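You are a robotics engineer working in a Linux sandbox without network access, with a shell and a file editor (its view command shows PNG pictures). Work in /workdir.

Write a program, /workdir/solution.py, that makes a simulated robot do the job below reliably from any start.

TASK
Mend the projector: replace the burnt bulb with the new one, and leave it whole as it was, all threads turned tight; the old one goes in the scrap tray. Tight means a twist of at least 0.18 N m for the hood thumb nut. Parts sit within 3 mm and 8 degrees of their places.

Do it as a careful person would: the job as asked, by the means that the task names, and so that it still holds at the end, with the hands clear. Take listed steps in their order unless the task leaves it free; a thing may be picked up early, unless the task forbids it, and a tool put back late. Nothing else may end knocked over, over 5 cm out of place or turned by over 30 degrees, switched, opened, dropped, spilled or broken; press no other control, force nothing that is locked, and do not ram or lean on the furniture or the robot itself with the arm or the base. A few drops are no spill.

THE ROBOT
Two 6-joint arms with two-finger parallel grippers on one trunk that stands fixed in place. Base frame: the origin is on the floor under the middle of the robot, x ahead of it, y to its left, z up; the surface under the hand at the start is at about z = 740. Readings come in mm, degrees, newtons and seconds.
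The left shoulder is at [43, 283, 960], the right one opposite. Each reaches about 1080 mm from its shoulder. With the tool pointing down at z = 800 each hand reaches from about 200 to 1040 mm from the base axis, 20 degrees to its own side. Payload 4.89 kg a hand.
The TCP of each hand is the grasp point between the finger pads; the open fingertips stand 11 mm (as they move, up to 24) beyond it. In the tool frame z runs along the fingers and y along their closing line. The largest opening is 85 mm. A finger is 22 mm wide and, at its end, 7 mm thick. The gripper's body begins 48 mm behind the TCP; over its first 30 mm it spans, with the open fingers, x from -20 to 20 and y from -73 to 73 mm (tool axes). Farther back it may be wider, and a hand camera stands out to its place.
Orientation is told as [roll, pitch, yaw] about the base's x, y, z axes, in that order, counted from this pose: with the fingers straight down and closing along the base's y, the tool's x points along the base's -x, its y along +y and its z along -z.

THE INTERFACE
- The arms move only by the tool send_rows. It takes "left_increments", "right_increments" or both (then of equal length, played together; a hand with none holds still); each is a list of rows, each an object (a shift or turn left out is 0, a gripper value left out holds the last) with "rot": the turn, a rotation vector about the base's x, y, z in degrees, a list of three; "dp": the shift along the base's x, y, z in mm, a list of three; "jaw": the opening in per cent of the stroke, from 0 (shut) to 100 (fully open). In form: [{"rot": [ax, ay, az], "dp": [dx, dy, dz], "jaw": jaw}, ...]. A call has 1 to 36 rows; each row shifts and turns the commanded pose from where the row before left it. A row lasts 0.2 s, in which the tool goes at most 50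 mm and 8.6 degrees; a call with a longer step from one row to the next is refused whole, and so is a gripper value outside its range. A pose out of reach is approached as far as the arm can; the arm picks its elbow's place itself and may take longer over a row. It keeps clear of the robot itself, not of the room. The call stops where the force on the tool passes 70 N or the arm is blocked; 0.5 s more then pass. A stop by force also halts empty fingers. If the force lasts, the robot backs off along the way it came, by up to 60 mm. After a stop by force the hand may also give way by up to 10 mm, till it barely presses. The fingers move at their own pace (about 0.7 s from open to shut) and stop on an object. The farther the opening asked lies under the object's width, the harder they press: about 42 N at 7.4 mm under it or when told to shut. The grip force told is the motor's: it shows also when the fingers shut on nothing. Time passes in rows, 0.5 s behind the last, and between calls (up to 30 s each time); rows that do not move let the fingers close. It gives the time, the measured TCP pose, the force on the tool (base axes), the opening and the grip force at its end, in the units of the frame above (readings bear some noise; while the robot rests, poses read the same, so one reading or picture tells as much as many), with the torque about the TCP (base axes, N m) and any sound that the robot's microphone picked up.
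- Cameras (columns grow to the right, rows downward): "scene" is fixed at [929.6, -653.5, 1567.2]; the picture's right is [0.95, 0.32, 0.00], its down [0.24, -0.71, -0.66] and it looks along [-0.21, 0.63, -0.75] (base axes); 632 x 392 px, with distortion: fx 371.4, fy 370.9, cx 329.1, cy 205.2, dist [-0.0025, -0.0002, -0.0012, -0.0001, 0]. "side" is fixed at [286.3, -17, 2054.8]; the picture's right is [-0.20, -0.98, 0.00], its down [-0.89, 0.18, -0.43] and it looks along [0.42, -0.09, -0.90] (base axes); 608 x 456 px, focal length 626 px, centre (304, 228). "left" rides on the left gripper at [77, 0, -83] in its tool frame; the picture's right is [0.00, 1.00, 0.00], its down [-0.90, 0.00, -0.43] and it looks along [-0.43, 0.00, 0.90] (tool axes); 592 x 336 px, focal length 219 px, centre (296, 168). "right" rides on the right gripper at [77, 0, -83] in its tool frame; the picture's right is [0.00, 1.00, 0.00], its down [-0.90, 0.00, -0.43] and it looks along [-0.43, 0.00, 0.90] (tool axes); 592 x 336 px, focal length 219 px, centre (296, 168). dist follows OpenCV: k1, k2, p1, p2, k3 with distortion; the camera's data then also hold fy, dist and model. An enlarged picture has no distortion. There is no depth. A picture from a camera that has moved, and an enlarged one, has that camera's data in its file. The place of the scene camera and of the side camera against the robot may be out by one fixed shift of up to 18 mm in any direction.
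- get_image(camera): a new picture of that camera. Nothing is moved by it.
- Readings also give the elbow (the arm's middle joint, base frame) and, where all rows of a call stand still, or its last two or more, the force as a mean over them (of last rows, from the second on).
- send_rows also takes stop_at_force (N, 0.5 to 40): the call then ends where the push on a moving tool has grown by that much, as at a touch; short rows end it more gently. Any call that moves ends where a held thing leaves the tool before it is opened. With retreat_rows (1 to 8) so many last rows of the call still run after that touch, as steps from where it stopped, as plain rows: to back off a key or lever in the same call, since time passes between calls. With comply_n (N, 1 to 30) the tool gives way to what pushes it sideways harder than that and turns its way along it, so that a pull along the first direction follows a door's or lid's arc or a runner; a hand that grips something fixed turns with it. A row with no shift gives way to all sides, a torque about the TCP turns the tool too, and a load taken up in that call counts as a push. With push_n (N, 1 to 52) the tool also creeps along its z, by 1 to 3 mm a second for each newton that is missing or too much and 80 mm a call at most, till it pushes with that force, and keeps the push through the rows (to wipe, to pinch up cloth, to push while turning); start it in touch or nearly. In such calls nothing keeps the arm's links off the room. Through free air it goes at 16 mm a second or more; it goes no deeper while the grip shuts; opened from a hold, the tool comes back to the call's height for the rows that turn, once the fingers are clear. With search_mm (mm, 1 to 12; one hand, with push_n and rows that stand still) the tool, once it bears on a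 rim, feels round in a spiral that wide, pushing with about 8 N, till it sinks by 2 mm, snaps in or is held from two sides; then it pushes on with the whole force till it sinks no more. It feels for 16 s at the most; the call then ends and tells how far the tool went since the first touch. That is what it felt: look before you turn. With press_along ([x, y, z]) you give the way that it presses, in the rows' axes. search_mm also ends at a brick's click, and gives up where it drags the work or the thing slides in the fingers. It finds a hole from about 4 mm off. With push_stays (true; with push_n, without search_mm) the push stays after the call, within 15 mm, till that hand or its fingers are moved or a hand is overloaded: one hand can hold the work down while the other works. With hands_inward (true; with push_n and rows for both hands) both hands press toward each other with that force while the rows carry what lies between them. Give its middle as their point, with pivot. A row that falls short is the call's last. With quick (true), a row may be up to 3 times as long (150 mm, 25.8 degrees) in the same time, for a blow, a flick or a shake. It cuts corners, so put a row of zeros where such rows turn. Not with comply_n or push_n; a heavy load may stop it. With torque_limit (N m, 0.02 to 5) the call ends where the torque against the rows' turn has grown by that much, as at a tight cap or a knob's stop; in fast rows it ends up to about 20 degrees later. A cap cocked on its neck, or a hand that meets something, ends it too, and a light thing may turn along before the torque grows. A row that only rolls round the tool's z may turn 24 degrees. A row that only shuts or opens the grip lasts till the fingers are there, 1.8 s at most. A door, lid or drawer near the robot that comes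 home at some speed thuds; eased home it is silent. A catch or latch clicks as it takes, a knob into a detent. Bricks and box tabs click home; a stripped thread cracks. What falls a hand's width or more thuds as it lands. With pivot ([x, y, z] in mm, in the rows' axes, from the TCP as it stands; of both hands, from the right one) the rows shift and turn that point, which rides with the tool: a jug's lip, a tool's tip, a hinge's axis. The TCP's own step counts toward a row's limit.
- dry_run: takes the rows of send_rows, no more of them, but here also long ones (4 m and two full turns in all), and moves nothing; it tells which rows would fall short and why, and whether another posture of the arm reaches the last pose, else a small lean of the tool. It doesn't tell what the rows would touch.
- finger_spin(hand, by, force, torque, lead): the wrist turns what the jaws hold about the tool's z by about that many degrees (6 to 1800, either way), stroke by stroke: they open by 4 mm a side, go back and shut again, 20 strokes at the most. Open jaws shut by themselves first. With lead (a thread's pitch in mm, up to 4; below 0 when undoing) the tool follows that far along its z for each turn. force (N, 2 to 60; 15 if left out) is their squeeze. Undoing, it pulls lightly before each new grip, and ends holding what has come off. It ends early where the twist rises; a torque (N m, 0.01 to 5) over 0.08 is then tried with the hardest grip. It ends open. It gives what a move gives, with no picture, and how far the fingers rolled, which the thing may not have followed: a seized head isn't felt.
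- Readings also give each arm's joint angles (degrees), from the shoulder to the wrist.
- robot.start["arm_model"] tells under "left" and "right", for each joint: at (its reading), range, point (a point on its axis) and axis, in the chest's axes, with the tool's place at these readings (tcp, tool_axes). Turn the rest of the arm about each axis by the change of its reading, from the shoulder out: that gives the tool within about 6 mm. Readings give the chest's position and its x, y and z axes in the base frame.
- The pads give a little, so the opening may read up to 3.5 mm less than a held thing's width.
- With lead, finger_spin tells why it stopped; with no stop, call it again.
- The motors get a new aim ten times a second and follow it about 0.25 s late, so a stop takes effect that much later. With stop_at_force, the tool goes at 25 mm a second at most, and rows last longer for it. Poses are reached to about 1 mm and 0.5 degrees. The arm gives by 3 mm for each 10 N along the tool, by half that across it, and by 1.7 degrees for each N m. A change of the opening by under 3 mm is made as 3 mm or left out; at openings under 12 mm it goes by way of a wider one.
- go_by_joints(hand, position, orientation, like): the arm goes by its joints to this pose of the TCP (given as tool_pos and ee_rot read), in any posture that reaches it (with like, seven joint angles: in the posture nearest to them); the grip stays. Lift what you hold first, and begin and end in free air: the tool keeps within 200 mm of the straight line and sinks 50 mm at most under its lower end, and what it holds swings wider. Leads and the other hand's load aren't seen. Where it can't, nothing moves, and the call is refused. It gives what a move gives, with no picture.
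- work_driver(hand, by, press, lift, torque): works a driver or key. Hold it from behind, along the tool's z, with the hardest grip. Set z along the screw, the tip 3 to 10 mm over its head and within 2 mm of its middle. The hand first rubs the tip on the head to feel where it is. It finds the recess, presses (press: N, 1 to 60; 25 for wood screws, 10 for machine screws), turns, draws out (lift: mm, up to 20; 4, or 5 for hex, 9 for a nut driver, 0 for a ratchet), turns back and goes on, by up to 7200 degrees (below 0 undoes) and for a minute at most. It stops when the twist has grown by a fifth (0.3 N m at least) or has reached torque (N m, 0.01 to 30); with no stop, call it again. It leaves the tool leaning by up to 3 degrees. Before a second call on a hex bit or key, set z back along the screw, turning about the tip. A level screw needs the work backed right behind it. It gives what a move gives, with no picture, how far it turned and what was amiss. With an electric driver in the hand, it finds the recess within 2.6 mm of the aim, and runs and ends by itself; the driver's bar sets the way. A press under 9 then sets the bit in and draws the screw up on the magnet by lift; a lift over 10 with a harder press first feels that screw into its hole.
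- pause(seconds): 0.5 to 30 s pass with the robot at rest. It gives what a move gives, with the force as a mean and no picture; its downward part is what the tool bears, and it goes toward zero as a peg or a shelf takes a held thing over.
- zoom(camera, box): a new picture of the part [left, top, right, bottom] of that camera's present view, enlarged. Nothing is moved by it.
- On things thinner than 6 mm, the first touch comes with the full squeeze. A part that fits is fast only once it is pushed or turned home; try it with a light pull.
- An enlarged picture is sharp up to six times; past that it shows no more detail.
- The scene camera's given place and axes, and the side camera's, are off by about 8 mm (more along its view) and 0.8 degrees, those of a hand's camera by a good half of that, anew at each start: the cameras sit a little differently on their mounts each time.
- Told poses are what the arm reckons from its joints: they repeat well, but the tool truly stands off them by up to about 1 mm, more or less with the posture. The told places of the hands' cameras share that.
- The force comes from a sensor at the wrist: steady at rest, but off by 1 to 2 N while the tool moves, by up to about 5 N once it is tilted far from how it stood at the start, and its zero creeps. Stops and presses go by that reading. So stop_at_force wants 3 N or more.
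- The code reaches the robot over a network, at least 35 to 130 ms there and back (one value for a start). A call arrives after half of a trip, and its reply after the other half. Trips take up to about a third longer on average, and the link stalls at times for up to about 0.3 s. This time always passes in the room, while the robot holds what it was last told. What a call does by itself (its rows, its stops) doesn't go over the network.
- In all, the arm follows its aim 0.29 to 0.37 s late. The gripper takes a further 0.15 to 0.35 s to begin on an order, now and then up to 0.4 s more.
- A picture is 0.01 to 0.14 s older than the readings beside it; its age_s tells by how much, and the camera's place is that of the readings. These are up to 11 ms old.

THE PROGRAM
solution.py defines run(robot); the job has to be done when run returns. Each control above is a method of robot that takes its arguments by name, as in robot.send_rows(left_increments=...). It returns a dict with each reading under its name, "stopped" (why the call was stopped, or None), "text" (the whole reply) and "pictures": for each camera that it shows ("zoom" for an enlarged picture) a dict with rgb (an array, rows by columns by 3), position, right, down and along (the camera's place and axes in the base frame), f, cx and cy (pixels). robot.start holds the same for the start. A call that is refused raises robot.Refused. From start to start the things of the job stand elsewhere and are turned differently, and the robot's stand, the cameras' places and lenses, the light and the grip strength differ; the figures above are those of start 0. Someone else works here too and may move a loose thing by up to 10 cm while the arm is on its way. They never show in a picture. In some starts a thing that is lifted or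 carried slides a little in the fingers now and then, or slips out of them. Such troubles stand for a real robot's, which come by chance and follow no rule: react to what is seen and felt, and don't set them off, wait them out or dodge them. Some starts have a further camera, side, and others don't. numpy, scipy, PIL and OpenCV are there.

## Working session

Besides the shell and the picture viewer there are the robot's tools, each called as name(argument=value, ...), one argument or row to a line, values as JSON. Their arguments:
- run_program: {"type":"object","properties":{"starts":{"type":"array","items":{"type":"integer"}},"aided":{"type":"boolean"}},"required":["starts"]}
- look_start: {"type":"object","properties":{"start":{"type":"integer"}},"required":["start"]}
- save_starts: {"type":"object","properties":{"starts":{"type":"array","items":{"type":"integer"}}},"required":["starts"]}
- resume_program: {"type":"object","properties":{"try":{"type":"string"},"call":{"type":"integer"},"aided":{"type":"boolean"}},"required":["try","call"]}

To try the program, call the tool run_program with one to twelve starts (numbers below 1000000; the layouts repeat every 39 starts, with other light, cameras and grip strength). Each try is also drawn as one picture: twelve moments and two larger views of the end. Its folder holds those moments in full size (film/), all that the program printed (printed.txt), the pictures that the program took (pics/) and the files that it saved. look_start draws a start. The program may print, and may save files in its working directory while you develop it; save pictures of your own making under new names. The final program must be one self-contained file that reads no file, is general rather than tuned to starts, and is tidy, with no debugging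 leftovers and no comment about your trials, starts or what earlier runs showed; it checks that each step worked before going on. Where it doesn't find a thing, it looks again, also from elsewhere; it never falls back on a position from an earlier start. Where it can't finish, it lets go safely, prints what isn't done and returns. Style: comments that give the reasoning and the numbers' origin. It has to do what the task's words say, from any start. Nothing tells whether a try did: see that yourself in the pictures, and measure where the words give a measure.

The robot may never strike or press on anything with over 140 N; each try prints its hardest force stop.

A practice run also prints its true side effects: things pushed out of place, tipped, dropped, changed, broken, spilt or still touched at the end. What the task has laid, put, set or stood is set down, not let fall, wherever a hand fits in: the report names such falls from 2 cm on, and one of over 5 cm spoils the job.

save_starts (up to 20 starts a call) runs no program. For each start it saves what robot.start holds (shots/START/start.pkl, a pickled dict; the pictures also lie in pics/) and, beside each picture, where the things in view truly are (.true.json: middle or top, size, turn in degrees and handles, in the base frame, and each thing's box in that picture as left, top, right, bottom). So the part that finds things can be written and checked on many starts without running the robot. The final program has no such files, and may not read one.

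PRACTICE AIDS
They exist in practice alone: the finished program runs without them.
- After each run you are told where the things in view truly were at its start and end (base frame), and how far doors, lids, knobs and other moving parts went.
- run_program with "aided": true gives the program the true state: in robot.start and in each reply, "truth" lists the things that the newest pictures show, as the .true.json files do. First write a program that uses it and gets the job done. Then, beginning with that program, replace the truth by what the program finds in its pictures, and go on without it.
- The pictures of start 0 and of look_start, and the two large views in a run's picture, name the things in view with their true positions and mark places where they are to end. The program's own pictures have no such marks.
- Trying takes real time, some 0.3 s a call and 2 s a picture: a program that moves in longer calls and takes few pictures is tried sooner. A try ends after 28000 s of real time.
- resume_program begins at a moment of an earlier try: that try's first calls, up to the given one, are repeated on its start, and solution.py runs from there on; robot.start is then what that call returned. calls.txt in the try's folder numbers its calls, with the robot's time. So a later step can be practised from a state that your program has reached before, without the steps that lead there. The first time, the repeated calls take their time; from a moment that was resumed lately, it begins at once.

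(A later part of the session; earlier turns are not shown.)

```bash
cd /workdir && cat dev/src/30_vision.py dev/src/40_arm.py
```

```text
# ------------------------------------------------------------------------------
# Seeing.  A shape is first sought on a grid of poses, by its colours and edges,
# and then fitted to the picture's edges to a fraction of a pixel.
# ------------------------------------------------------------------------------

WAYS, LEVELS = 8, 5  # directions of edges told apart; halvings of the picture
FAINT = 0.008  # least step of sqrt(brightness) per pixel that is an edge: twice the wood's grain


class View:
    """A picture of a hand camera, with the poses of that hand and of the camera."""

    def __init__(self, picture, hand, mount, gap, white):
        self.hand, self.gap, self.camera = hand, gap, hand @ mount
        self.focal = picture["f"]
        self.centre = np.array([picture["cx"], picture["cy"]]) - 0.5  # told from the pixel's corner
        self.rgb = cv2.GaussianBlur(picture["rgb"].astype("f4"), (0, 0), 1.0) + 2
        self.tones = np.sqrt(self.rgb / 255)  # edges between dark faces count, too
        self.colours = colour_maps(self.rgb / white)
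        self.edge_maps = None
        covered = np.zeros(self.rgb.shape[:2], np.uint8)
        for corners in gripper_blocks(gap):
            self.fill(covered, put(hand, corners), 1)
        self.covered = cv2.dilate(covered, np.ones((7, 7))) > 0

    def project(self, points):
        local = (points - place(self.camera)) @ self.camera[:3, :3]
        depth = local[..., 2].clip(min=1)
        return self.centre + self.focal * local[..., :2] / depth[..., None], depth

    def fill(self, mask, corners, value):
        pixels = self.project(corners)[0].clip(-9000, 9000)
        cv2.fillConvexPoly(mask, cv2.convexHull(pixels.astype(np.int32)), value)

    def pixels(self, points):
        """Row and column of each point, and whether it shows past the gripper."""
        u, v = np.moveaxis(np.rint(self.project(points)[0]).astype(int), -1, 0)
        row, column = v.clip(2, self.rgb.shape[0] - 3), u.clip(2, self.rgb.shape[1] - 3)
        between_pads = abs((points - place(self.hand)) @ self.hand[:3, 1]) < self.gap / 2 - 0.5
        return row, column, (row == v) & (column == u) & (between_pads | ~self.covered[row, column])

    def normals(self, points, tangents):
        at, depth = self.project(points)
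        along = self.project(points + 0.1 * tangents)[0] - at
        return at, along[..., ::-1] * [-1, 1] / (norm(along, axis=-1, keepdims=True) + 1e-9), depth

    def edges(self):
        """For each level, direction and pixel: how surely such an edge runs within 1.5 x 2^level pixels."""
        if self.edge_maps is None:
            self.edge_maps = np.zeros((LEVELS, WAYS) + self.covered.shape, np.uint8)
            for level in range(LEVELS):
                small = cv2.resize(self.tones, None, fx=0.5 ** level, fy=0.5 ** level, interpolation=cv2.INTER_AREA)
                gx, gy = cv2.Sobel(small, -1, 1, 0) / 8, cv2.Sobel(small, -1, 0, 1) / 8
                xx, xy, yy = (gx * gx).sum(2), (gx * gy).sum(2), (gy * gy).sum(2) + 1e-12
                for way in range(WAYS):
                    c, s = float(np.cos(way * np.pi / WAYS)), float(np.sin(way * np.pi / WAYS))
                    share = (c * c * xx + 2 * c * s * xy + s * s * yy) / (xx + yy)
                    sure = 255 * np.square(np.square(share)) * (xx + yy) / (xx + yy + 2 * FAINT ** 2)
                    sure = cv2.dilate(sure.astype(np.uint8), np.ones((3, 3)))
                    self.edge_maps[level, way] = cv2.resize(sure, self.covered.shape[::-1])
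        return self.edge_maps

    def snap(self, at, normals, reach):
        """Distance in pixels along each normal to the best edge nearby; nan where there is none."""
        steps = around(reach + 2, 1.0)
        profile = 0
        for aside in (-1.5, 0, 1.5):
            where = (at + aside * normals[:, ::-1] * [1, -1])[:, None] + steps[:, None] * normals[:, None]
            profile += cv2.remap(self.tones, where.astype("f4"), None, cv2.INTER_LINEAR,
                                 borderMode=cv2.BORDER_REPLICATE) / 3
        slope = norm(profile[:, 2:] - profile[:, :-2], axis=2) / 2
        before, here, after, steps = slope[:, :-2], slope[:, 1:-1], slope[:, 2:], steps[2:-2]
        peaks = (here > before) & (here >= after) & (here > FAINT)
        best = (peaks * np.sqrt(here) * np.exp(-(steps / reach) ** 2)).argmax(1)
        tops = steps + 0.5 * (before - after) / np.minimum(before - 2 * here + after, -1e-9)
        return np.where(peaks.any(1), tops[np.arange(len(at)), best], np.nan)


class Sight:
    """One shape in one view; `others` are the (shape, pose) of things that may hide it."""

    def __init__(self, view, shape, others=()):
        self.view, self.shape, self.others = view, shape, others
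        self.eye = place(view.camera)[None]

    def showing(self, points):
        row, column, shown = self.view.pixels(points)
        for shape, pose in self.others:
            shown &= ~shape.hides(put(inv(pose), points), put(inv(pose), self.eye), grown=-0.9)
        return row, column, shown

    def outline(self, poses):
        points, tangents, facing = self.shape.outline(put(inv(poses), self.eye))
        return put(poses, points), put(poses, tangents) - place(poses)[..., None, :], facing

    @staticmethod
    def mean(values, shown, facing):
        """Mean over what shows; it is marked down where that is under half of the thing."""
        shown = shown & facing
        return (values * shown).sum(-1) / np.maximum(shown.sum(-1), 0.5 * facing.sum(-1) + 1e-9)

    def quick_score(self, poses):
        """The colours alone, with no heed to what is hidden: a cheap first sieve."""
        row, column, _ = self.view.pixels(put(poses, self.shape.spots[:, :3]))
        return self.view.colours[self.shape.spots[:, 3].astype(int), row, column].mean(-1)

    def colour_score(self, poses):
        spots, colour = self.shape.spots[:, :3], self.shape.spots[:, 3].astype(int)
        row, column, shown = self.showing(put(poses, spots))
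        facing = ~self.shape.hides(spots, put(inv(poses), self.eye))
        return self.mean(self.view.colours[colour, row, column], shown, facing)

    def edge_score(self, poses, step):
        points, tangents, facing = self.outline(poses)
        row, column, shown = self.showing(points)
        _, normals, depth = self.view.normals(points, tangents)
        way = np.rint(bearing(normals) * WAYS / 180).astype(int) % WAYS
        level = np.rint(np.log2(step * self.view.focal / depth / 2.5)).clip(0, LEVELS - 1).astype(int)
        return self.mean(self.view.edges()[level, way, row, column] / 255, shown, facing)

    def matches(self, pose, reach):
        """Outline points that show (own frame), the edges found for them, their normals, the share found."""
        points, tangents, facing = self.outline(pose)
        shown = facing & self.showing(points)[2]
        at, normals, depth = self.view.normals(points, tangents)
        scale = self.view.focal / np.median(depth)
        off = self.view.snap(at, normals, np.clip(reach * scale, 2, 40))
        good = shown & np.isfinite(off)
        share = self.mean(abs(off) < max(1.0, self.shape.slack * scale), shown, facing)
        return put(inv(pose), points[good]), (at + off[:, None] * normals)[good], normals[good], share


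def search(sights, poses_of, values, spacing, keep):
    """(score, pose) of the best few distinct poses_of(values), each refined between the rows of values."""
    def scores(rate):
        return np.concatenate([np.mean([rate(sight, poses_of(part)) for sight in sights], 0)
                               for part in np.array_split(values, len(values) // 500 + 1)])

    def both(sight, poses):
        return sight.edge_score(poses, step) + 0.7 * sight.colour_score(poses)

    step, apart = sights[0].shape.step, 2.1 * spacing + 1e-6
    if len(values) > 1000:
        values = values[np.argsort(-scores(Sight.quick_score))[:1000]]
    for count in (4 * keep, 2 * keep, keep, keep):
        ranked, best = np.c_[values, scores(both)], []
        while len(ranked) and len(best) < count:
            best.append(ranked[ranked[:, -1].argmax()])
            ranked = ranked[(abs(ranked - best[-1])[:, :-1] > apart).any(1)]
        best, step, spacing = np.array(best), step / 2, spacing / 2
        nudges = grid(*[around(s, s) if s else [0] for s in spacing])
        values = np.vstack(best[:, None, :-1] + nudges[np.count_nonzero(nudges, axis=1) <= 3])
    return list(zip(best[:, -1], poses_of(best[:, :-1])))


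Found = collections.namedtuple("Found", "pose edges colours")  # with the shares of both that agree


def fit(sights, pose, pivot, leeway):
    """Fits a pose to the edges.  It may shift along and turn about the axes of pivot by about leeway."""
    start, stiffness, change = inv(pivot) @ pose, (np.array(leeway) + 1e-4) ** -2, np.zeros(6)

    def moved(by):
        return pivot @ motion(by) @ start

    for reach in sights[0].shape.step * np.array([0.25, 0.12, 0.05, 0.03]):
        matches = [sight.matches(moved(change), reach) for sight in sights]
        for _ in range(3):
            trials = moved(change + 1e-3 * np.vstack([np.zeros(6), np.eye(6)]))
            misses = np.hstack([((sight.view.project(put(trials, own))[0] - found) * normals).sum(-1)
                                for sight, (own, found, normals, _) in zip(sights, matches)])
            slopes = (misses[1:] - misses[0]) / 1e-3
            weighted = slopes / (1 + (misses[0] / 0.7) ** 2)  # an edge a pixel off is likely another one
            change -= np.linalg.solve(weighted @ slopes.T + np.diag(stiffness),
                                      weighted @ misses[0] + change * stiffness)
    pose = moved(change)
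    return Found(pose, np.mean([sight.matches(pose, sight.shape.slack)[3] for sight in sights]),
                 np.mean([sight.colour_score(pose) for sight in sights]))


def locate(sights, pose, pivot, reach):
    """The best fit within reach of a pose: three shifts along and three turns about the axes of pivot."""
    def moved(from_pose, by):
        return from_pose @ inv(start) @ motion(by) @ start

    def best(guesses, *known):
        return max([*known, *(fit(sights, guess, guess @ inv(start), reach) for guess in guesses)],
                   key=lambda found: found.edges + 0.5 * found.colours)

    start, steps = inv(pivot) @ pose, sights[0].shape.spacing()
    spacing = steps * (np.array(reach) > steps / 2)
    values = grid(*[around(r, s) if s else [0] for r, s in zip(reach, spacing)])
    found = best(guess for _, guess in search(sights, lambda by: moved(pose, by), values, spacing, 3))
    # A fit can settle on neighbouring edges; small jolts shake it loose.
    for jolt in np.random.default_rng(0).normal(0, 0.4, (24, 6)) * np.minimum(reach, steps):
        if found.edges < 0.92:
            found = best([moved(found.pose, jolt)], found)
    return found


def true_mount(views, told):
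    """The camera's pose on the hand, from views (in the tool's frame) of its own fingers; None if unsure."""
    for view in views:
        view.covered[:] = False
    sights = [Sight(view, finger_shape(view.gap)) for view in views]
    # A mount is out by some 5 mm, and by more along the view, which is nearly the tool's z.
    guesses = search(sights, shift, grid(around(13, 1.5), around(9, 1.5), around(21, 1.5)), np.full(3, 1.5), 8)
    found = max((fit(sights, pose, told, (5, 5, 8, 0.4, 0.4, 0.4)) for _, pose in guesses), key=lambda f: f.edges)
    return inv(found.pose) @ told if found.edges > 0.85 else None


# ------------------------------------------------------------------------------
# One arm: its reach, its moves and its camera.
# ------------------------------------------------------------------------------

class Setback(Exception):
    """Something did not go as meant; the step can be taken up again."""


class Missing(Setback):
    """A thing was sought from all sides in vain."""


# Lengths from robot.start["arm_model"]: TCP to wrist, the wrist's offsets along and across the arm.
TOOL_LENGTH, WRIST_AHEAD, WRIST_ASIDE, FOREARM_ASIDE = 242, 100, 134, 127
STRETCH = 813  # upper arm and forearm are 425 + 392 mm; they are never quite straightened
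ROLL = 166  # the last joint ends at 175 degrees either way
SQUEEZE = 12  # the grip has its full force from 7.4 mm under a thing's width, and the pads give by 3.5 mm
PLAY = 10  # the jaws open this much wider than the thing between them


class Arm:
    def __init__(self, robot, name):
        self.robot, self.name = robot, name
        self.base = np.add(robot.start["chest position"], robot.start["arm_model"][name]["point"][0])
        self.side = np.sign(self.base[1])
        self.read(robot.start)
        self.aim = self.pose  # the commanded pose, on which the rows build
        self.grip = None  # the grip that is meant
        self.load = self.hold = None  # the thing held, and the tool's true pose in that thing's frame
        picture, camera = robot.start["pictures"][name], np.eye(4)
        camera[:3] = np.transpose([picture[key] for key in ("right", "down", "along", "position")])
        camera[:3, :3] = Rotation.from_matrix(camera[:3, :3]).as_matrix()
        self.mount = self.told_mount = inv(self.pose) @ camera
        self.focal, self.frame = picture["f"], np.array(picture["rgb"].shape[1::-1])
        self.white = np.ones(3, "f4")

    def read(self, reply):
        def own(key):
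            return reply.get(self.name + "_" + key)

        roll, pitch, yaw = own("ee_rot")
        self.pose = shift(own("tool_pos")) @ turn(Z, yaw) @ turn(Y, pitch) @ turn(X, roll) @ DOWN
        self.gap = own("finger_gap")
        self.force = np.array(own("wrist_force") if own("mean force") is None else own("mean force"))
        self.torque = np.array(own("wrist_torque"))
        self.stopped, self.heard = reply.get("stopped") or "", str(reply.get("heard"))

    # -- reach

    def posture(self, poses):
        """Heading of the arm, angle of its last joint, the two wrist housings, and the reach to spare."""
        wrist = place(poses) - TOOL_LENGTH * axis_of(poses) - self.base
        heading = bearing(wrist) + self.side * np.degrees(
            np.arcsin(WRIST_ASIDE / norm(wrist[..., :2], axis=-1).clip(min=WRIST_ASIDE)))
        across = turn(Z, heading)[..., :3, 1]
        ahead = np.cross(axis_of(poses), across)
        bend = norm(ahead, axis=-1)  # 0 where the wrist's joints line up and would flip
        ahead /= bend[..., None] + 1e-9
        roll = np.degrees(np.arctan2(-(ahead * poses[..., :3, 1]).sum(-1), -(ahead * poses[..., :3, 0]).sum(-1)))
        joint = wrist - WRIST_AHEAD * ahead
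        stretch = norm(joint + self.side * WRIST_ASIDE * across, axis=-1)
        housings = self.base + np.stack([joint, joint + self.side * FOREARM_ASIDE * across], -2)
        sound = (abs(roll) < ROLL) & (bend > 0.55) & (stretch > 230)
        return heading, roll, housings, np.where(sound, STRETCH - stretch, -100)

    def spare(self, poses):
        return self.posture(poses)[3]

    def drawn_in(self, pose):
        """The pose, brought towards the arm's base as far as it takes to reach it."""
        poses = shift(np.arange(0, 600, 10)[:, None] * turn(Z, bearing(self.base - place(pose)))[:3, 0]) @ pose
        return poses[np.argmax(self.spare(poses) > 0)]

    def path(self, start, end, step):
        """Poses a row apart on the straight way; the hand turns the way round that its last joint allows."""
        ends = np.array([start, end])
        leans = swing(-Z, axis_of(ends))
        yaws = bearing(-(inv(leans) @ ends)[:, :3, 0])
        leans = Rotation.from_matrix(leans[:, :3, :3]).as_rotvec(degrees=True)
        heading, roll = self.posture(ends)[:2]
        yaws = heading + roll + wrap(yaws - heading - roll)
        a, b = np.c_[place(ends), leans, yaws]
        count = int(np.ceil(max(norm((b - a)[:3]) / step, (norm((b - a)[3:6]) + abs(b - a)[6]) / 8.3, 1)))
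        between = np.linspace(a, b, count + 1)[1:]
        return shift(between[:, :3]) @ turn(between[:, 3:6]) @ turn(Z, between[:, 6]) @ DOWN

    # -- moves

    def follow(self, poses=(), gap=None, still=2, **stops):
        """Sets the jaws, then goes through the poses; True if one of the given stops ended the move.

        The still rows at the end let the arm settle and give a mean of the force.
        """
        poses = [self.aim, *poses]
        rows = [] if gap is None else [{"jaw": float(np.clip(gap / 0.85, 0, 100))}]
        rows += [{"dp": (place(b) - place(a)).tolist(), "rot": rotation_between(a, b).tolist()}
                 for a, b in zip(poses, poses[1:])] + [{}] * still
        for part in np.array_split(rows, (len(rows) + 35) // 36):
            self.read(self.robot.send_rows(**{self.name + "_increments": list(part)}, **stops))
            if self.stopped:
                break
        # A reading is up to 1 mm off the commanded pose, so it only nudges the reckoning of it,
        # except where the robot has taken the measured pose as its new command.
        miss, twist = place(self.pose) - place(poses[-1]), rotation_between(poses[-1], self.pose)
        pressed = norm(self.force) > 6
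        astray = not pressed and (norm(miss) > 4 or norm(twist) > 3)
        trust = 1 if self.stopped or astray or "push_n" in stops else 0 if pressed else 0.25
        self.aim = shift(trust * miss) @ about(place(poses[-1]), turn(trust * twist)) @ poses[-1]
        if self.load:
            self.load.pose = self.pose @ inv(self.hold)
            self.load.last_seen, self.load.mistakes = self.load.pose, []
        if self.load and ("left the tool" in self.stopped or self.gap < self.grip.width - 6.5):
            thing, self.load = self.load, None
            thing.pose = None
            self.read(self.robot.pause(seconds=3))  # it may roll for a while
            raise Setback(f"the {thing.name} slipped out of the fingers")
        if self.stopped and not stops:
            raise Setback(f"the {self.name} arm met something")
        if astray and norm(miss) > 12 and not self.stopped:
            raise Setback(f"the {self.name} arm fell short")
        return bool(self.stopped)

    def move(self, pose, step=40, **options):
        return self.follow(self.path(self.aim, pose, step), **options)

    def rise(self, by, step=10, **options):
        return self.move(shift(by * Z) @ self.aim, step, **options)

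    def spin(self, point, degrees, rise=0.0, pace=23.0, **options):
        """Turns the hand about the upright line through a point; only a plain roll may go fast."""
        if angle_between(axis_of(self.aim), -Z) > 3 or norm((place(self.aim) - point)[:2]) > 2:
            pace = min(pace, 8.3)
        share = np.linspace(0, 1, int(abs(degrees) // pace) + 2)[1:]
        return self.follow(shift(rise * share[:, None] * Z) @ about(point, turn(Z, degrees * share)) @ self.aim,
                           **options)

    # -- pictures

    def picture(self, points=None, margin=0):
        """The whole picture, or an enlarged one of points (tool's frame) with a margin in mm round them."""
        if points is not None:
            local = put(inv(self.mount), points)
            scale = self.focal / local[:, 2:].clip(min=20)
            low, high = ((local[:, :2] - margin) * scale).min(0), ((local[:, :2] + margin) * scale).max(0)
            size = self.frame * np.clip(((high - low) / self.frame).max(), 1 / 6, 1)  # sharp up to six times
            if size[0] < 0.9 * self.frame[0]:
                corner = np.clip((self.frame + low + high - size) / 2, 0, self.frame - size).astype(int)
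                box = np.r_[corner, corner + size.astype(int)].tolist()
                return self.robot.zoom(camera=self.name, box=box)["pictures"]["zoom"]
        return self.robot.get_image(camera=self.name)["pictures"][self.name]

    def view(self, points=None, margin=0):
        picture = self.picture(None if points is None else put(inv(self.pose), points), margin)
        return View(picture, self.pose, self.mount, self.gap, self.white)

    def calibrate(self):
        """Finds how the camera truly sits, from the fingers at three openings; True if that worked."""
        views = []
        for gap, sides in ((45, [(-1, 1)]), (10, [(-1, 1)]), (85, [(-1,), (1,)])):
            self.follow(gap=gap)
            edges = finger_shape(self.gap).edges[:, :3]
            for side in sides:
                picture = self.picture(edges[np.isin(np.sign(edges[:, 1]), side)], 4 if views else 14)
                views.append(View(picture, np.eye(4), self.told_mount, self.gap, self.white))
            mount = true_mount(views, self.told_mount)
            if mount is not None:
                self.mount = mount
        return mount is not None
```

```bash
cd /workdir && cat dev/src/50_bench.py
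```

```text
# ------------------------------------------------------------------------------
# The bench: where things are, how they are found, and how a hand gets about.
# ------------------------------------------------------------------------------

MARGIN = 14  # kept from everything on the way: rough poses and the arm's lag come to about 8 mm
CELL = 10  # of the map of the table
IDLE_HAND = Shape(0)
IDLE_HAND.solid((-120, -90, -310), (120, 90, 25))


class Bench:
    def __init__(self, robot):
        self.arms = [Arm(robot, "left"), Arm(robot, "right")]  # later the one nearer the projector is first
        self.table = 740.0  # as the task gives it; measured once the projector is found
        self.cells = grid(np.arange(200, 1400, CELL), np.arange(-1000, 1001, CELL), [self.table])
        self.bare = self.inland = None  # per cell: mm to anything but bare wood, and to the table's edge
        self.failures = []  # where the hands were at the setbacks since the last move that worked
        self.projector = Thing("projector", projector_shape(), STUD_TIP, rounded=False)
        self.leaflet = Thing("leaflet", leaflet_shape(), 297, tilts=(LEAFLET_LEAN,), rounded=False)
        self.tray = Thing("scrap tray", tray_shape(), 26, rounded=False)
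        # Grips near the axis are for the work on the projector.  Slanting ones serve to stand a thing
        # up or lay it down; with them the fingertips stay 2 mm or more off the table either way.
        grips = grips_across(25.6, (0, 12, 8.7), (6, 12, 8), (20, 13, 7), (45, 15, 6), (90, 12, 9), (135, 5, 6),
                             (180, 12, 3))
        self.nuts = [Thing("thumb nut", nut_shape(), 18, (0, 90, 180, 53), grips=grips,
                           seat=(*stud, HOOD_PLATE), lift=24) for stud in STUDS]
        ways = (0, 104, 7), (7, 104, 6.5), (14, 104, 6), (45, 108, 7), (60, 109, 7)
        grips = [grip for side, width in ((0, 36), (90, 33), (180, 36), (270, 33))
                 for grip in grips_across(width, *ways, side=side)]
        self.hood = Thing("hood", hood_shape(), 115, (0, 90, 146, 180), (161,), rounded=False,
                          grips=grips + grips_on_walls(), seat=HOOD_FOOT * Z, lift=STUD_TIP - HOOD_FOOT + 13)
        grips = grips_across(43.4, (0, 70, 12), (8, 70, 12), (16, 70, 12), (45, 55, 14), (60, 50, 14), (90, 45, 14),
                             (135, 25, 14), (180, 10, 12)) + grips_along(79, 8)
        self.chimney = Thing("chimney", chimney_shape(), 80, (0, 90, 180), grips=grips, seat=DECK * Z, lift=80)
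        grips = grips_across(25, (0, 48, 12), (8, 48, 12), (16, 48, 12), (30, 40, 3.5), (45, 38, 4.5), (60, 36, 6),
                             (90, 34, 9.5), (120, 34, 6), (135, 34, 4.5)) + grips_along(68, 8)
        self.old_bulb, self.new_bulb = [
            Thing(name, bulb_shape(glass, cap), 68, (0, 90), grips=grips, seat=DECK * Z, lift=24)
            for name, glass, cap in (("burnt bulb", "soot", "soot"), ("new bulb", "grey", "blue"))]
        self.parts = [self.old_bulb, self.new_bulb, self.chimney, self.hood, *self.nuts]
        self.things = [self.projector, self.leaflet, self.tray, *self.parts]

    def others(self, *but):
        return [(thing.shape, thing.pose) for thing in self.things if thing.pose is not None and thing not in but]

    def seat_of(self, part):
        return self.projector.pose @ part.seat

    def seated(self, part, height=13):
        """Whether the part is on its seat, or at most `height` over it."""
        if part.pose is None or part.seat is None or self.projector.pose is None:
            return False
        off = place(part.pose) - place(self.seat_of(part))
        return norm(off[:2]) < 4 and -3 < off[2] < height and tilt_of(part.pose) < 9

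    def held(self, part):
        return any(arm.load is part for arm in self.arms)

    def aloft(self, part):
        return put(part.pose, part.skin)[:, 2].min() > self.table + 8

    # -- getting about

    def room(self, points, *but):
        """Each point's distance from the table and from the things on it."""
        distances = [shape.distance(put(inv(pose), points)) for shape, pose in self.others(*but)]
        return np.min([points[..., 2] - self.table, *distances], 0)

    def clearance(self, arm, poses, gap, but=None, now=False):
        """The least room round the hand and its wrist housings; `now` heeds its load and the other hand."""
        balls = gripper_balls(gap)
        if now and arm.load:
            balls = np.vstack([balls, np.pad(put(inv(arm.hold), arm.load.skin), ((0, 0), (0, 1)))])
        points = np.concatenate([put(poses, balls[:, :3]), arm.posture(poses)[2]], -2)
        room = self.room(points, but, arm.load)
        for other in self.arms:
            if now and other is not arm:
                room = np.minimum(room, IDLE_HAND.distance(put(inv(other.aim), points)))
        return (room - np.r_[balls[:, 3], 62, 62]).min(-1)

    def route(self, arm, goal):
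        """Corners of the lowest free way: up, across and down.  What slips then has least far to fall."""
        ends = np.array([arm.aim, goal])
        tight = self.clearance(arm, ends, arm.gap, now=True)
        for margin, rise in grid((MARGIN, 8, 3), (0, 10, 20, 35, 50, 70, 90, 120, 150, 190, 240, 300)):
            level = place(ends)[:, 2].max() + rise
            corners = [arm.aim, *[arm.drawn_in(shift((level - end[2, 3]) * Z) @ end) for end in ends], goal]
            poses = np.concatenate([arm.path(a, b, 12) for a, b in zip(corners, corners[1:])])
            # Where the way begins or ends in a tight place, it need only widen from there.
            need = (tight + 0.08 * norm(place(poses)[:, None, :2] - place(ends)[:, :2], axis=-1)).min(1)
            if (arm.spare(poses) > -2).all() and (self.clearance(arm, poses, arm.gap, now=True)
                                                  > need.clip(max=margin) - 2).all():
                return corners[1:]
        self.failures.append(goal)
        raise Setback(f"the {arm.name} hand has no free way")

    def travel(self, arm, goal):
        for corner in self.route(arm, goal):
            start = arm.aim
            if norm(place(corner - start)) < 1 and norm(rotation_between(start, corner)) < 1:
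                continue
            # On the way down among the things, the hand feels for any that is not as believed.
            low = corner[2, 3] < min(start[2, 3] - 1, self.table + 260)
            if arm.move(corner, 30 if arm.load else 45, **({"stop_at_force": 15} if low else {})):
                arm.move(start)
                raise Setback(f"the {arm.name} hand met something")

    def park(self, arm):
        """Beside the work and above everything on the table."""
        pose = shift((arm.base[0] + 330, arm.side * 560, self.table + 330)) @ DOWN
        if norm(place(pose) - place(arm.aim)) > 5:
            self.travel(arm, pose)

    def call_in(self, arm):
        """Only one hand is at work at a time."""
        for other in self.arms:
            if other is not arm:
                self.park(other)

    def awkwardness(self, arm, poses, gap, but=None, least=1.0):
        """A cost of each pose: leaning, rolled or stretched far, or near things; inf where it can't be had."""
        _, roll, _, spare = arm.posture(poses)
        lean = angle_between(axis_of(poses), -Z)
        # Where a hand has just failed, another way is tried next.
        tries = sum((norm(place(poses - failed), axis=-1) < 110)
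                    & (abs(poses - failed)[..., :3, :3].max((-1, -2)) < 0.22) for failed in self.failures)
        cost = lean / 10 + abs(roll) / 90 + (25 - spare).clip(min=0) / 20 + 2 * tries
        good = (spare > 0) & (lean < 63) & (tries < 3)
        room = np.zeros(cost.shape)
        room[good] = self.clearance(arm, poses[good], gap, but) if good.any() else 0
        return np.where(good & (room > least), cost + (MARGIN - room).clip(min=0) / 5, np.inf)

    def vantage(self, arm, point, distance, wanted, but=None):
        """Takes the hand to where it points at `point` from a distance and sees most of the wanted points."""
        self.call_in(arm)
        if not arm.load and arm.gap < 80 and self.clearance(arm, arm.aim, 85) > 3:
            arm.follow(gap=85, still=0)
        outward = turn(Z, bearing(point - arm.base))[:3, 1]
        lean, yaw, more = grid((0, 10, 20, 32, 45), np.arange(0, 360, 30), (0, 60)).T
        poses = shift(point) @ turn(outward, -lean) @ turn(Z, yaw) @ DOWN @ shift(-(distance + more[:, None]) * Z)
        eyes = place(poses @ arm.mount)[:, None]
        hidden = np.zeros((len(poses), len(wanted)), bool)
        for shape, pose in self.others(but, arm.load):
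            hidden |= shape.hides(put(inv(pose), wanted), put(inv(pose), eyes))
        cost = (self.awkwardness(arm, poses, arm.gap, least=MARGIN) + 10 * hidden.mean(1) + more / 30
                + abs(arm.posture(poses)[1] - arm.posture(arm.aim)[1]) / 200)
        if np.isinf(cost.min()):
            raise Setback(f"the {arm.name} hand cannot get a view")
        self.travel(arm, poses[cost.argmin()])

    def arm_for(self, point):
        """The working arm, unless the point is over 850 mm from its base and the other is nearer."""
        return min(self.arms, key=lambda arm: max(850, norm((arm.base - point)[:2])))

    # -- finding things

    def lookouts(self, yaws=(0,)):
        """Poses from which the hands' cameras take in the whole table between them."""
        return [(arm, shift((arm.base[0] + ahead, arm.side * 270, self.table + 410))
                 @ turn(Z, arm.side * (yaw - 1.5 * lean)) @ turn(Y, -lean) @ DOWN)
                for yaw in yaws for ahead, lean in ((620, 14), (390, 0)) for arm in self.arms]

    def map_table(self):
        """Sets each camera's colours by the table, and maps where the table is bare."""
        votes = np.zeros(len(self.cells))
        for index, (arm, pose) in enumerate(self.lookouts()):
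            self.travel(arm, pose)
            view = arm.view()
            if index < len(self.arms):  # from the outer lookouts, the picture's upper half is nearly all table
                arm.white = (np.median(view.rgb[20:150, 150:-150], axis=(0, 1)) / WOOD).astype("f4")
            row, column, shown = view.pixels(self.cells)
            votes += shown * (colour_maps(view.rgb / arm.white)[0, row, column] - 0.45)
        bare = (votes > 0).astype(np.uint8).reshape(len(np.unique(self.cells[:, 0])), -1)
        bare = cv2.morphologyEx(bare, cv2.MORPH_CLOSE, np.ones((3, 3)))  # over seams and knots
        bare = cv2.morphologyEx(bare, cv2.MORPH_OPEN, np.ones((7, 7)))  # without laths and rails
        count, labels, stats, _ = cv2.connectedComponentsWithStats(bare)
        if count < 2:
            raise Setback("the table was not found")
        bare = (labels == 1 + stats[1:, cv2.CC_STAT_AREA].argmax()).astype(np.uint8)
        top = np.ones_like(bare)
        for side in range(4):  # each edge of the table lies where most lines across it first meet wood
            wood = np.rot90(bare, side)
            np.rot90(top, side)[:int(np.median(wood.argmax(0)[wood.any(0)]))] = 0
        self.bare, self.inland = [CELL * cv2.distanceTransform(np.pad(mask, 1), cv2.DIST_L2, 5)[1:-1, 1:-1].ravel()
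                                  for mask in (bare, top)]

    def calibrate(self, arm):
        """Calibrates a camera with bare wood behind the fingers, which lies some 150 mm ahead of the hand."""
        self.call_in(arm)
        near = abs(norm((self.cells - arm.base)[:, :2], axis=1) - 620) < 120
        spot = self.cells[np.argmax(near * self.bare.clip(max=200) - 0.05 * abs(self.cells[:, 1] - arm.base[1] / 2))]
        for yaw in bearing(spot - arm.base) + np.array([0, 50, -50]):
            self.travel(arm, shift(spot) @ turn(Z, yaw) @ shift((-150, 0, 170)) @ DOWN)
            if arm.calibrate():
                return
        raise Setback(f"the {arm.name} camera does not make out its fingers")

    def sight(self, view, thing):
        if thing is self.projector and (self.hood.pose is None or self.seated(self.hood)):
            return Sight(view, closed_projector_shape(), self.others(thing, self.hood))
        # The chimney's glass hides nothing.
        return Sight(view, thing.shape, self.others(thing, *[self.chimney] * (thing.seat is None)))

    def inspect(self, arm, thing, reach=15, height=0, sure=0.0):
        """Looks for a thing close to where it is believed to be, and takes over the pose found."""
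        sights = [self.sight(arm.view(put(thing.pose, thing.skin), reach + 3), thing)]
        pivot = shift(thing.centre()) @ turn(Z, bearing(axis_of(thing.pose)))
        yaw = 0 if thing.round and abs(tilt_of(thing.pose) - 90) > 70 else min(20, np.degrees(reach / thing.radius))
        found = locate(sights, thing.pose, pivot, (reach, reach, height, 0, 0, yaw))
        reversible = thing in (*self.nuts, self.chimney) and not self.seated(thing)
        if found.edges < 0.85 and found.colours > 0.3 and reversible:
            # From straight above, a nut or the chimney looks much the same either way up.
            flipped = thing.pose @ about(place(thing.middle), turn(X, 180))
            flipped = locate(sights, flipped, pivot, (reach, reach, height, 0, 0, yaw))
            found = flipped if flipped.edges + flipped.colours > found.edges + found.colours + 0.12 else found
        if found.edges < max(0.6, sure * (thing is self.hood)) and found.colours > 0.3 and thing in self.parts:
            # It may lean on something, or sit askew.  With so much freedom, only a good likeness counts.
            roll = 12 * (not thing.round or tilt_of(thing.pose) < 20)
            askew = locate(sights, thing.pose, pivot, (reach, reach, 8, roll, 12, yaw))
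            found = askew if askew.edges > (max(0.75, found.edges + 0.2) if thing.small else 0.86) else found
        if found.edges < max(sure, 0.55) or found.colours < 0.35:
            return False
        twin = {self.old_bulb: self.new_bulb, self.new_bulb: self.old_bulb}.get(thing)
        if twin and not self.seated(thing):  # the two bulbs differ only in colour
            if Sight(sights[0].view, twin.shape, sights[0].others).colour_score(found.pose) > found.colours + 0.18:
                return False
        thing.pose = found.pose
        return True

    def floors(self, points, but):
        """The height of whatever is uppermost at each point of the table."""
        floor = np.full(len(points), self.table)
        for shape, pose in self.others(but, self.leaflet):
            for middle, half, _ in shape.solids * bool(axis_of(pose)[2] > 0.99):
                over = (abs(put(inv(pose), points) - middle)[:, :2] < half[:2]).all(1)
                floor[over] = np.maximum(floor[over], pose[2, 3] + middle[2] + half[2])
        return floor

    def unexplained(self, view, thing):
        """The view with its colours marked down beyond the table, and where known things account for them.

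        A large thing may have the sought one lying on it, so it is marked down less than a small one;
        the tray's red is like nothing else.
        """
        weight, view = np.full(view.covered.shape, 0.6, "f4"), copy.copy(view)
        view.fill(weight, self.cells[self.inland > 0], 1)
        for other in self.things:
            for middle, half, _ in other.shape.solids * (other.pose is not None and other not in (thing, self.tray)):
                view.fill(weight, put(other.pose, middle + half * grid(*[(-1, 1)] * 3)), 0.2 if other.small else 0.6)
        view.colours = view.colours * weight
        return view

    def guesses(self, view, thing):
        """Likely (score, pose) of a thing in a view: lying anywhere in any way that it can, or on its seat."""
        sight, step = self.sight(self.unexplained(view, thing), thing), thing.shape.step
        within = np.arange(-CELL / 2, CELL / 2, CELL / max(1, round(CELL / step)))
        points = np.vstack(self.cells[self.inland > 0.3 * thing.radius][:, None] + grid(within, within, [0]))
        if thing.small:
            points[:, 2] = self.floors(points, thing)
        from_anything = cv2.distanceTransform((view.colours[0] > 0.5).astype(np.uint8), cv2.DIST_L2, 3)
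        # It can't lie inside something else, but a large thing may have knocked small ones aside.
        results, yielding = [], [thing] + [part for part in self.parts if part.small and not thing.small]
        for rest in thing.rests:
            middles = points + place(rest @ thing.middle)
            row, column, shown = view.pixels(middles)
            shown &= from_anything[row, column] * view.project(middles)[1] / view.focal < min(0.6 * thing.radius, 20)
            shown[shown] = sight.showing(middles[shown])[2] & (self.room(middles[shown], *yielding) > 6)
            turning = 0 if thing.round and abs(rest[2, 2]) > 0.9 else thing.shape.spacing()[5]
            yaws = np.arange(0, 360, turning or 360)
            values = np.c_[np.repeat(points[shown], len(yaws), 0), np.tile(yaws, shown.sum())]
            if len(values):
                results += search([sight], lambda by: shift(by[:, :3]) @ turn(Z, by[:, 3]) @ rest,
                                  values, np.array([step, step, 0, turning]), 3)
        core = 0.8 * thing.shape.skin(5) + 0.2 * place(thing.middle)
        results = [(score, pose) for score, pose in results if self.room(put(pose, core), *yielding).min() > 0]
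        if thing.seat is not None and thing.last_seen is not None:
            results += search([self.sight(view, thing)], lambda by: shift(by) @ self.seat_of(thing),
                              grid([0], [0], range(0, 13, 3)), np.ones(3), 1)
        if thing is self.hood and view.pixels(place(self.seat_of(thing) @ thing.middle))[2]:
            # It can also hang askew on the studs and the end walls.
            values = grid(around(40, 8), around(32, 8), (8, 24, 40), around(24, 12), around(36, 12), around(12, 12))
            results += search([self.sight(view, thing)],
                              lambda by: self.seat_of(thing) @ about(place(thing.middle), motion(by)),
                              values, np.array([8, 8, 16, 12, 12, 12]), 2)
        return results

    @staticmethod
    def likeliest(thing, guesses, count, apart):
        """The best few poses among guesses; against one speak distance from the loss, and having misled before."""
        def merit(guess):
            score, pose = guess
            misled = sum(norm(place((pose - mistake) @ thing.middle)) < 12
                         and angle_between(axis_of(pose), axis_of(mistake)) < 30 for mistake in thing.mistakes)
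            far = 0 if thing.last_seen is None else norm(place(pose - thing.last_seen)[:2])
            return score - 0.25 * misled - far / 2500

        poses = []
        for guess in sorted(guesses, key=merit, reverse=True):
            if merit(guess) > 0.75 and all(norm(place((guess[1] - pose) @ thing.middle)) >= apart for pose in poses):
                poses.append(guess[1])
        return poses[:count]

    def spot(self, arm, view, thing, tries):
        """Looks for a thing all over a view, and makes sure of it in an enlarged picture.

        At the first tries only a very good likeness will do.  A tumbled hood always needs one,
        since it has the colour and the straight edges of the projector.
        """
        guesses = self.guesses(view, thing)
        if len(thing.rests) > 1:  # which way up it lies shows only when enlarged
            guesses = [guess for pose in self.likeliest(thing, guesses, 3, thing.radius)
                       for guess in self.guesses(arm.view(put(pose, thing.skin), 0.6 * thing.radius), thing)]
        for thing.pose in self.likeliest(thing, guesses, 2, 0):
            sure = (0.8 if thing in self.parts else 0.65) - 0.04 * tries
            if thing is self.hood and not self.seated(thing) and (tilt_of(thing.pose) > 5 or self.aloft(thing)):
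                sure = max(sure, 0.79)
            if self.inspect(arm, thing, 2 * thing.shape.step, sure=sure):
                if thing is self.hood:  # its two ends look alike; it has made the smaller of the two turns
                    thing.pose = min(thing.pose @ turn(Z, (0, 180)),
                                     key=lambda pose: norm(rotation_between(pose, thing.last_seen)))
                return
        thing.pose = None

    def seek(self, *things):
        """Finds the things whose place is not known: near where one was lost, then all over the table."""
        stations = self.lookouts((0, 90, -90))
        if things[0].last_seen is not None:
            above = shift((*place(things[0].last_seen)[:2], self.table + 300))
            arm = self.arm_for(place(above))
            nearby = [(arm, arm.drawn_in(above @ turn(Z, yaw) @ DOWN)) for yaw in (0, 100, -100, 50, -50)]
            stations = nearby[:3] + stations + nearby[3:]
        for tries, (arm, pose) in enumerate(stations):
            if all(thing.pose is not None for thing in things):
                return
            if min(arm.side * pose[1, 3], *[other.side * other.aim[1, 3] for other in self.arms]) < 260:
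                self.call_in(arm)  # while each hand keeps well to its own side, neither is in the way
            self.travel(arm, pose)
            if not arm.load and arm.gap < 80:
                arm.follow(gap=85)
            view = arm.view()
            for thing in things:
                if thing.pose is None:
                    self.spot(arm, view, thing, tries)
        missing = [thing.name for thing in things if thing.pose is None and thing is not self.leaflet]
        if missing:
            raise Missing("not found: " + ", ".join(missing))

    def lose(self, thing):
        if thing.last_seen is None:
            thing.last_seen = thing.pose
        thing.mistakes.append(thing.pose)
        thing.pose = None
        return Setback(f"the {thing.name} is not where it was")

    def gauge(self):
        """Fixes the projector's pose by its two studs, or the nuts on them; what sits on it goes along."""
        arm, body = self.arms[0], self.projector
        riders = [(part, inv(body.pose) @ part.pose) for part in self.parts if self.seated(part)]

        def carry_riders():
            for part, pose in riders:
                part.pose = body.pose @ pose

        def look_from_above():
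            tips = put(body.pose, np.c_[STUDS, [STUD_TIP + 8] * 2])
            self.vantage(arm, tips.mean(0), 70, tips)

        look_from_above()
        if not self.inspect(arm, body):
            former, body.pose = body.pose, None
            for part, _ in riders:
                part.pose = None
            try:
                self.seek(body)
            finally:
                body.pose = former if body.pose is None else body.pose
                carry_riders()
            raise Setback("the projector is not where it was")
        carry_riders()
        ends = []
        for nut in self.nuts:
            shape, pose = (nut.shape, nut.pose) if self.seated(nut) else (stud_shape(), self.seat_of(nut))
            sights = [Sight(arm.view(put(pose, shape.edges[:, :3]), 10), shape)]
            found = locate(sights, pose, shift(place(pose)), (5, 5, 0, 0, 0, 0))
            if found.edges < 0.5 or found.colours < 0.4:
                raise self.lose(nut) if self.seated(nut) else Setback("a stud was not made out")
            ends.append(place(found.pose)[:2])
        if abs(norm(ends[1] - ends[0]) - norm(STUDS[1] - STUDS[0])) > 1.5:
            raise Setback("the studs were not made out well")
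        body.pose = (shift((*np.mean(ends, 0), self.table))
                     @ turn(Z, bearing(ends[1] - ends[0]) - bearing(STUDS[1] - STUDS[0])))
        carry_riders()

    def survey(self):
        self.map_table()
        for arm in self.arms:
            self.calibrate(arm)
        self.seek(self.projector, self.leaflet, self.tray)
        self.arms.sort(key=lambda arm: norm(arm.base - self.projector.centre()))
        for part in self.parts:
            part.pose = None if part is self.new_bulb else self.seat_of(part)
        self.seek(self.new_bulb)
        # The hood's size in a close picture tells its height, and so the table's.
        tops = np.array([nut.centre() + 10 * Z for nut in self.nuts])
        self.vantage(self.arms[0], self.hood.centre() + 60 * Z, 70, tops)
        if not self.inspect(self.arms[0], self.hood, height=16):
            raise Setback("the hood was not made out")
        rise = self.hood.pose[2, 3] - HOOD_FOOT - self.table
        self.table += rise
        self.cells[:, 2] = self.table
        for thing in self.things:
            if thing.pose is not None:
                thing.pose = self.seat_of(thing) if thing is self.hood else shift(rise * Z) @ thing.pose
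        self.gauge()
```

```bash
cd /workdir && cat dev/src/60_hands.py; 
```

```text
# ------------------------------------------------------------------------------
# Taking a part up and setting it down.
# ------------------------------------------------------------------------------

HOVER = 20  # a part is carried this high over the table
TOUCH = 3.5  # N; the force reading is off by up to 2 N while the tool moves


class Hands(Bench):
    @staticmethod
    def standoff(part):
        """The step back along the fingers from which the camera sees the part above the fingertips."""
        return shift(-(46 + 0.35 * part.radius) * Z)

    def grip_cost(self, arm, part, poses, grip, lift):
        """The cost of gripping a part in each of these poses, with the way there and the lift from there."""
        poses, gap, back = poses @ grip.tool, grip.width + PLAY, self.standoff(part)
        cost = self.awkwardness(arm, poses, gap, part) + abs(grip.width - part.grips[0].width) / 10
        for nearby in (poses @ back, poses @ shift(place(back) / 3), shift(lift * Z) @ poses):
            good = np.isfinite(cost)
            cost[good] += 0.2 * self.awkwardness(arm, nearby[good], gap, part) if good.any() else 0
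        return cost

    def lift_for(self, part):
        return part.lift if self.seated(part) else HOVER

    def plan(self, part, targets, mounting=False):
        """The easiest (arm, grip, target) that brings the part to one of the targets in one go, or None.

        A round part may end at any spin about its axis, so each end of the move has its own choice of them.
        """
        options = [(arm, Grip(arm.hold, arm.grip.width)) for arm in self.arms if arm.load is part]
        if mounting or self.seated(part):
            options = options or [(self.arms[0], grip) for grip in part.grips if tilt_of(grip.tool @ DOWN) < 17]
        targets, best, choice = np.vstack(targets[:, None] @ part.spins), np.inf, None
        for arm, grip in options or [(arm, grip) for arm in self.arms for grip in part.grips]:
            first = (np.zeros(1) if arm.load is part else
                     self.grip_cost(arm, part, part.pose @ part.spins, grip, self.lift_for(part)))
            # Seen end on, a part's tilt in the fingers can't be told.
            first += 3 * (abs(angle_between(place(grip.tool @ arm.mount) - place(part.middle), Z) - 90) > 70)
            if first.min() < best:
                total = first.min() + self.grip_cost(arm, part, targets, grip, part.lift if mounting else HOVER)
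                if total.min() < best:
                    best, spin = total.min(), part.spins[first.argmin()]
                    choice = arm, Grip(spin @ grip.tool, grip.width), targets[total.argmin()] @ inv(spin)
        return choice

    def take(self, arm, part, grip):
        """Looks at the part, grips it, frees it and lifts it."""
        if arm.load is part:
            return
        arm.grip, back = grip, self.standoff(part)
        self.call_in(arm)
        self.travel(arm, part.pose @ grip.tool @ back)
        arm.follow(gap=grip.width + PLAY)
        if not self.inspect(arm, part):
            raise self.lose(part)
        goal, centre = part.pose @ grip.tool, part.centre()
        if arm.spare(np.array([goal, goal @ back])).min() < -2 or self.clearance(arm, goal, arm.gap, part) < 0:
            raise Setback(f"the {part.name} needs another grip")
        arm.move(goal @ back, still=0)
        if arm.move(goal, 5, stop_at_force=5):
            arm.rise(1)
        # It may have been moved even now, so it is looked at once more between the open fingers.
        seen = self.inspect(arm, part, 4)
        if not seen or norm(part.centre() - centre) > 2.5 or norm(place(arm.pose) - place(goal)) > 3:
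            arm.move(goal @ back, 15)
            if seen or self.inspect(arm, part):
                raise Setback(f"the {part.name} is not between the fingers")
            raise self.lose(part)
        lift = self.lift_for(part)
        top = arm.aim[2, 3] + lift
        self.free(arm, part)
        if arm.rise(top - arm.aim[2, 3], 5, stop_at_force=15):
            arm.rise(-lift, 3, stop_at_force=20)
            self.release(arm, part)
            raise Setback(f"the {part.name} is caught")
        self.measure_hold(arm)

    def free(self, arm, part):
        """Takes hold of a part that lies between the open fingers."""
        self.shut(arm, part)
        arm.load, arm.hold = part, inv(part.pose) @ arm.pose

    def shut(self, arm, part):
        arm.follow(gap=arm.grip.width - SQUEEZE)
        if not -4 < arm.gap - arm.grip.width < 2.5:  # the pads give by up to 3.5 mm
            self.release(arm, part)
            if not self.seated(part):
                self.lose(part)
            raise Setback(f"the fingers did not close on the {part.name}")

    def release(self, arm, part):
        arm.load = None
        arm.follow(gap=arm.grip.width + PLAY)
        arm.move(arm.drawn_in(arm.aim @ self.standoff(part)), 12)

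    def measure_hold(self, arm):
        """Sees how the part sits in the fingers: between flat pads it can slide, and tip about their line."""
        part = arm.load
        sights = [Sight(arm.view(put(part.pose, part.skin), 10), part.shape)]
        pads = arm.pose @ shift((fingertip(arm.gap) - 8) * Z)
        found = locate(sights, part.pose, pads, (6, 1.4, 9, 0, 0, 0))
        if found.edges < 0.7:
            tipped = locate(sights, part.pose, pads, (9, 1.4, 12, 1, 20, 1))
            found = tipped if tipped.edges > found.edges + 0.2 else found
        if found.edges > 0.5:
            part.pose, arm.hold = found.pose, inv(found.pose) @ arm.pose

    def carry(self, arm, target, height):
        """Brings the held part over the target, and lines it up by how it then sits in the fingers."""
        self.travel(arm, shift(height * Z) @ target @ arm.hold)
        self.measure_hold(arm)
        poses = shift(np.outer((0, height), Z)) @ target @ arm.hold
        if arm.spare(poses).min() < -2:
            raise Setback(f"the {arm.load.name} has slid too far in the fingers")
        arm.move(poses[1])

    @staticmethod
    def lower(arm, target, slow):
        """Lowers the held part till it touches, gently over the last `slow` mm; gives its height over the target."""
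        if (arm.load.pose[2, 3] < target[2, 3] + slow + 2
                or not arm.move(shift(slow * Z) @ target @ arm.hold, 4, stop_at_force=TOUCH + 1)):
            arm.move(shift(-5 * Z) @ target @ arm.hold, 1.2, stop_at_force=TOUCH)
        return arm.load.pose[2, 3] - target[2, 3]

    def set_down(self, arm, target, height=HOVER):
        part = arm.load
        self.carry(arm, target, height)
        if self.lower(arm, target, 8) > 7:
            arm.rise(height)
            raise Setback(f"the {part.name} came down on something")
        self.release(arm, part)
        part.pose = target
        if not self.inspect(arm, part):
            raise self.lose(part)

    def free_spots(self, part, arms):
        """A few places on bare wood, clear of things and of the edge, that these arms reach well; nearest first."""
        good = (self.bare > 0.7 * part.radius + 20) & (self.inland > part.radius + 110)
        for arm in arms:
            good &= abs(norm((self.cells - arm.base)[:, :2], axis=1) - 610) < 170
        for shape, pose in self.others(part):
            good &= shape.distance(put(inv(pose), self.cells + 20 * Z)) > part.radius + 75
        spots = []
        for spot in self.cells[good][np.argsort(norm(self.cells[good] - part.centre(), axis=1))]:
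            if len(spots) < 6 and all(norm(spot[:2] - other[:2]) > 70 for other in spots + part.stopovers):
                spots.append(spot)
        return spots

    def plan_aside(self, part, arms):
        """A plan to stand a part on the table for these arms, or to get it a step nearer to that.

        A grip at 45 degrees to the axis allows a quarter turn.  What cannot be stood up at once is laid
        with its top towards the working arm, from where it can be; or at least brought into the open.
        """
        spots = self.free_spots(part, arms)
        for rest in sorted(part.rests, key=lambda rest: (tilt_of(rest) > 1, abs(rest[2, 2]))):
            spread = 30 if abs(rest[2, 2]) < 0.9 else 0 if part.round else 180
            for spot in spots:
                yaws = around(spread, 15) + bearing(self.arms[0].base - spot) - bearing(axis_of(rest))
                choice = self.plan(part, shift(spot) @ turn(Z, yaws) @ rest)
                if choice:
                    return choice
        return None

    def set_aside(self, part, *also):
        """Gets a part ready for the working arm, and the arms `also`; or first clears away what hems it in."""
        neighbours = [other for other in self.parts if other is not part and not self.seated(other)
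                      and other.pose is not None and norm(other.centre() - part.centre()) < other.radius + 80]
        for thing in [part] + neighbours * (not self.held(part)):
            choice = self.plan_aside(thing, {self.arms[0], *also})
            if choice:
                arm, grip, target = choice
                self.take(arm, thing, grip)
                if also or tilt_of(target) > 45:
                    thing.stopovers.append(place(target @ thing.middle)[:2])
                return self.set_down(arm, target)
        if not self.held(part):
            self.lose(part)  # it may have been mistaken for something else
        raise Setback(f"no hand can get at the {part.name}")
```

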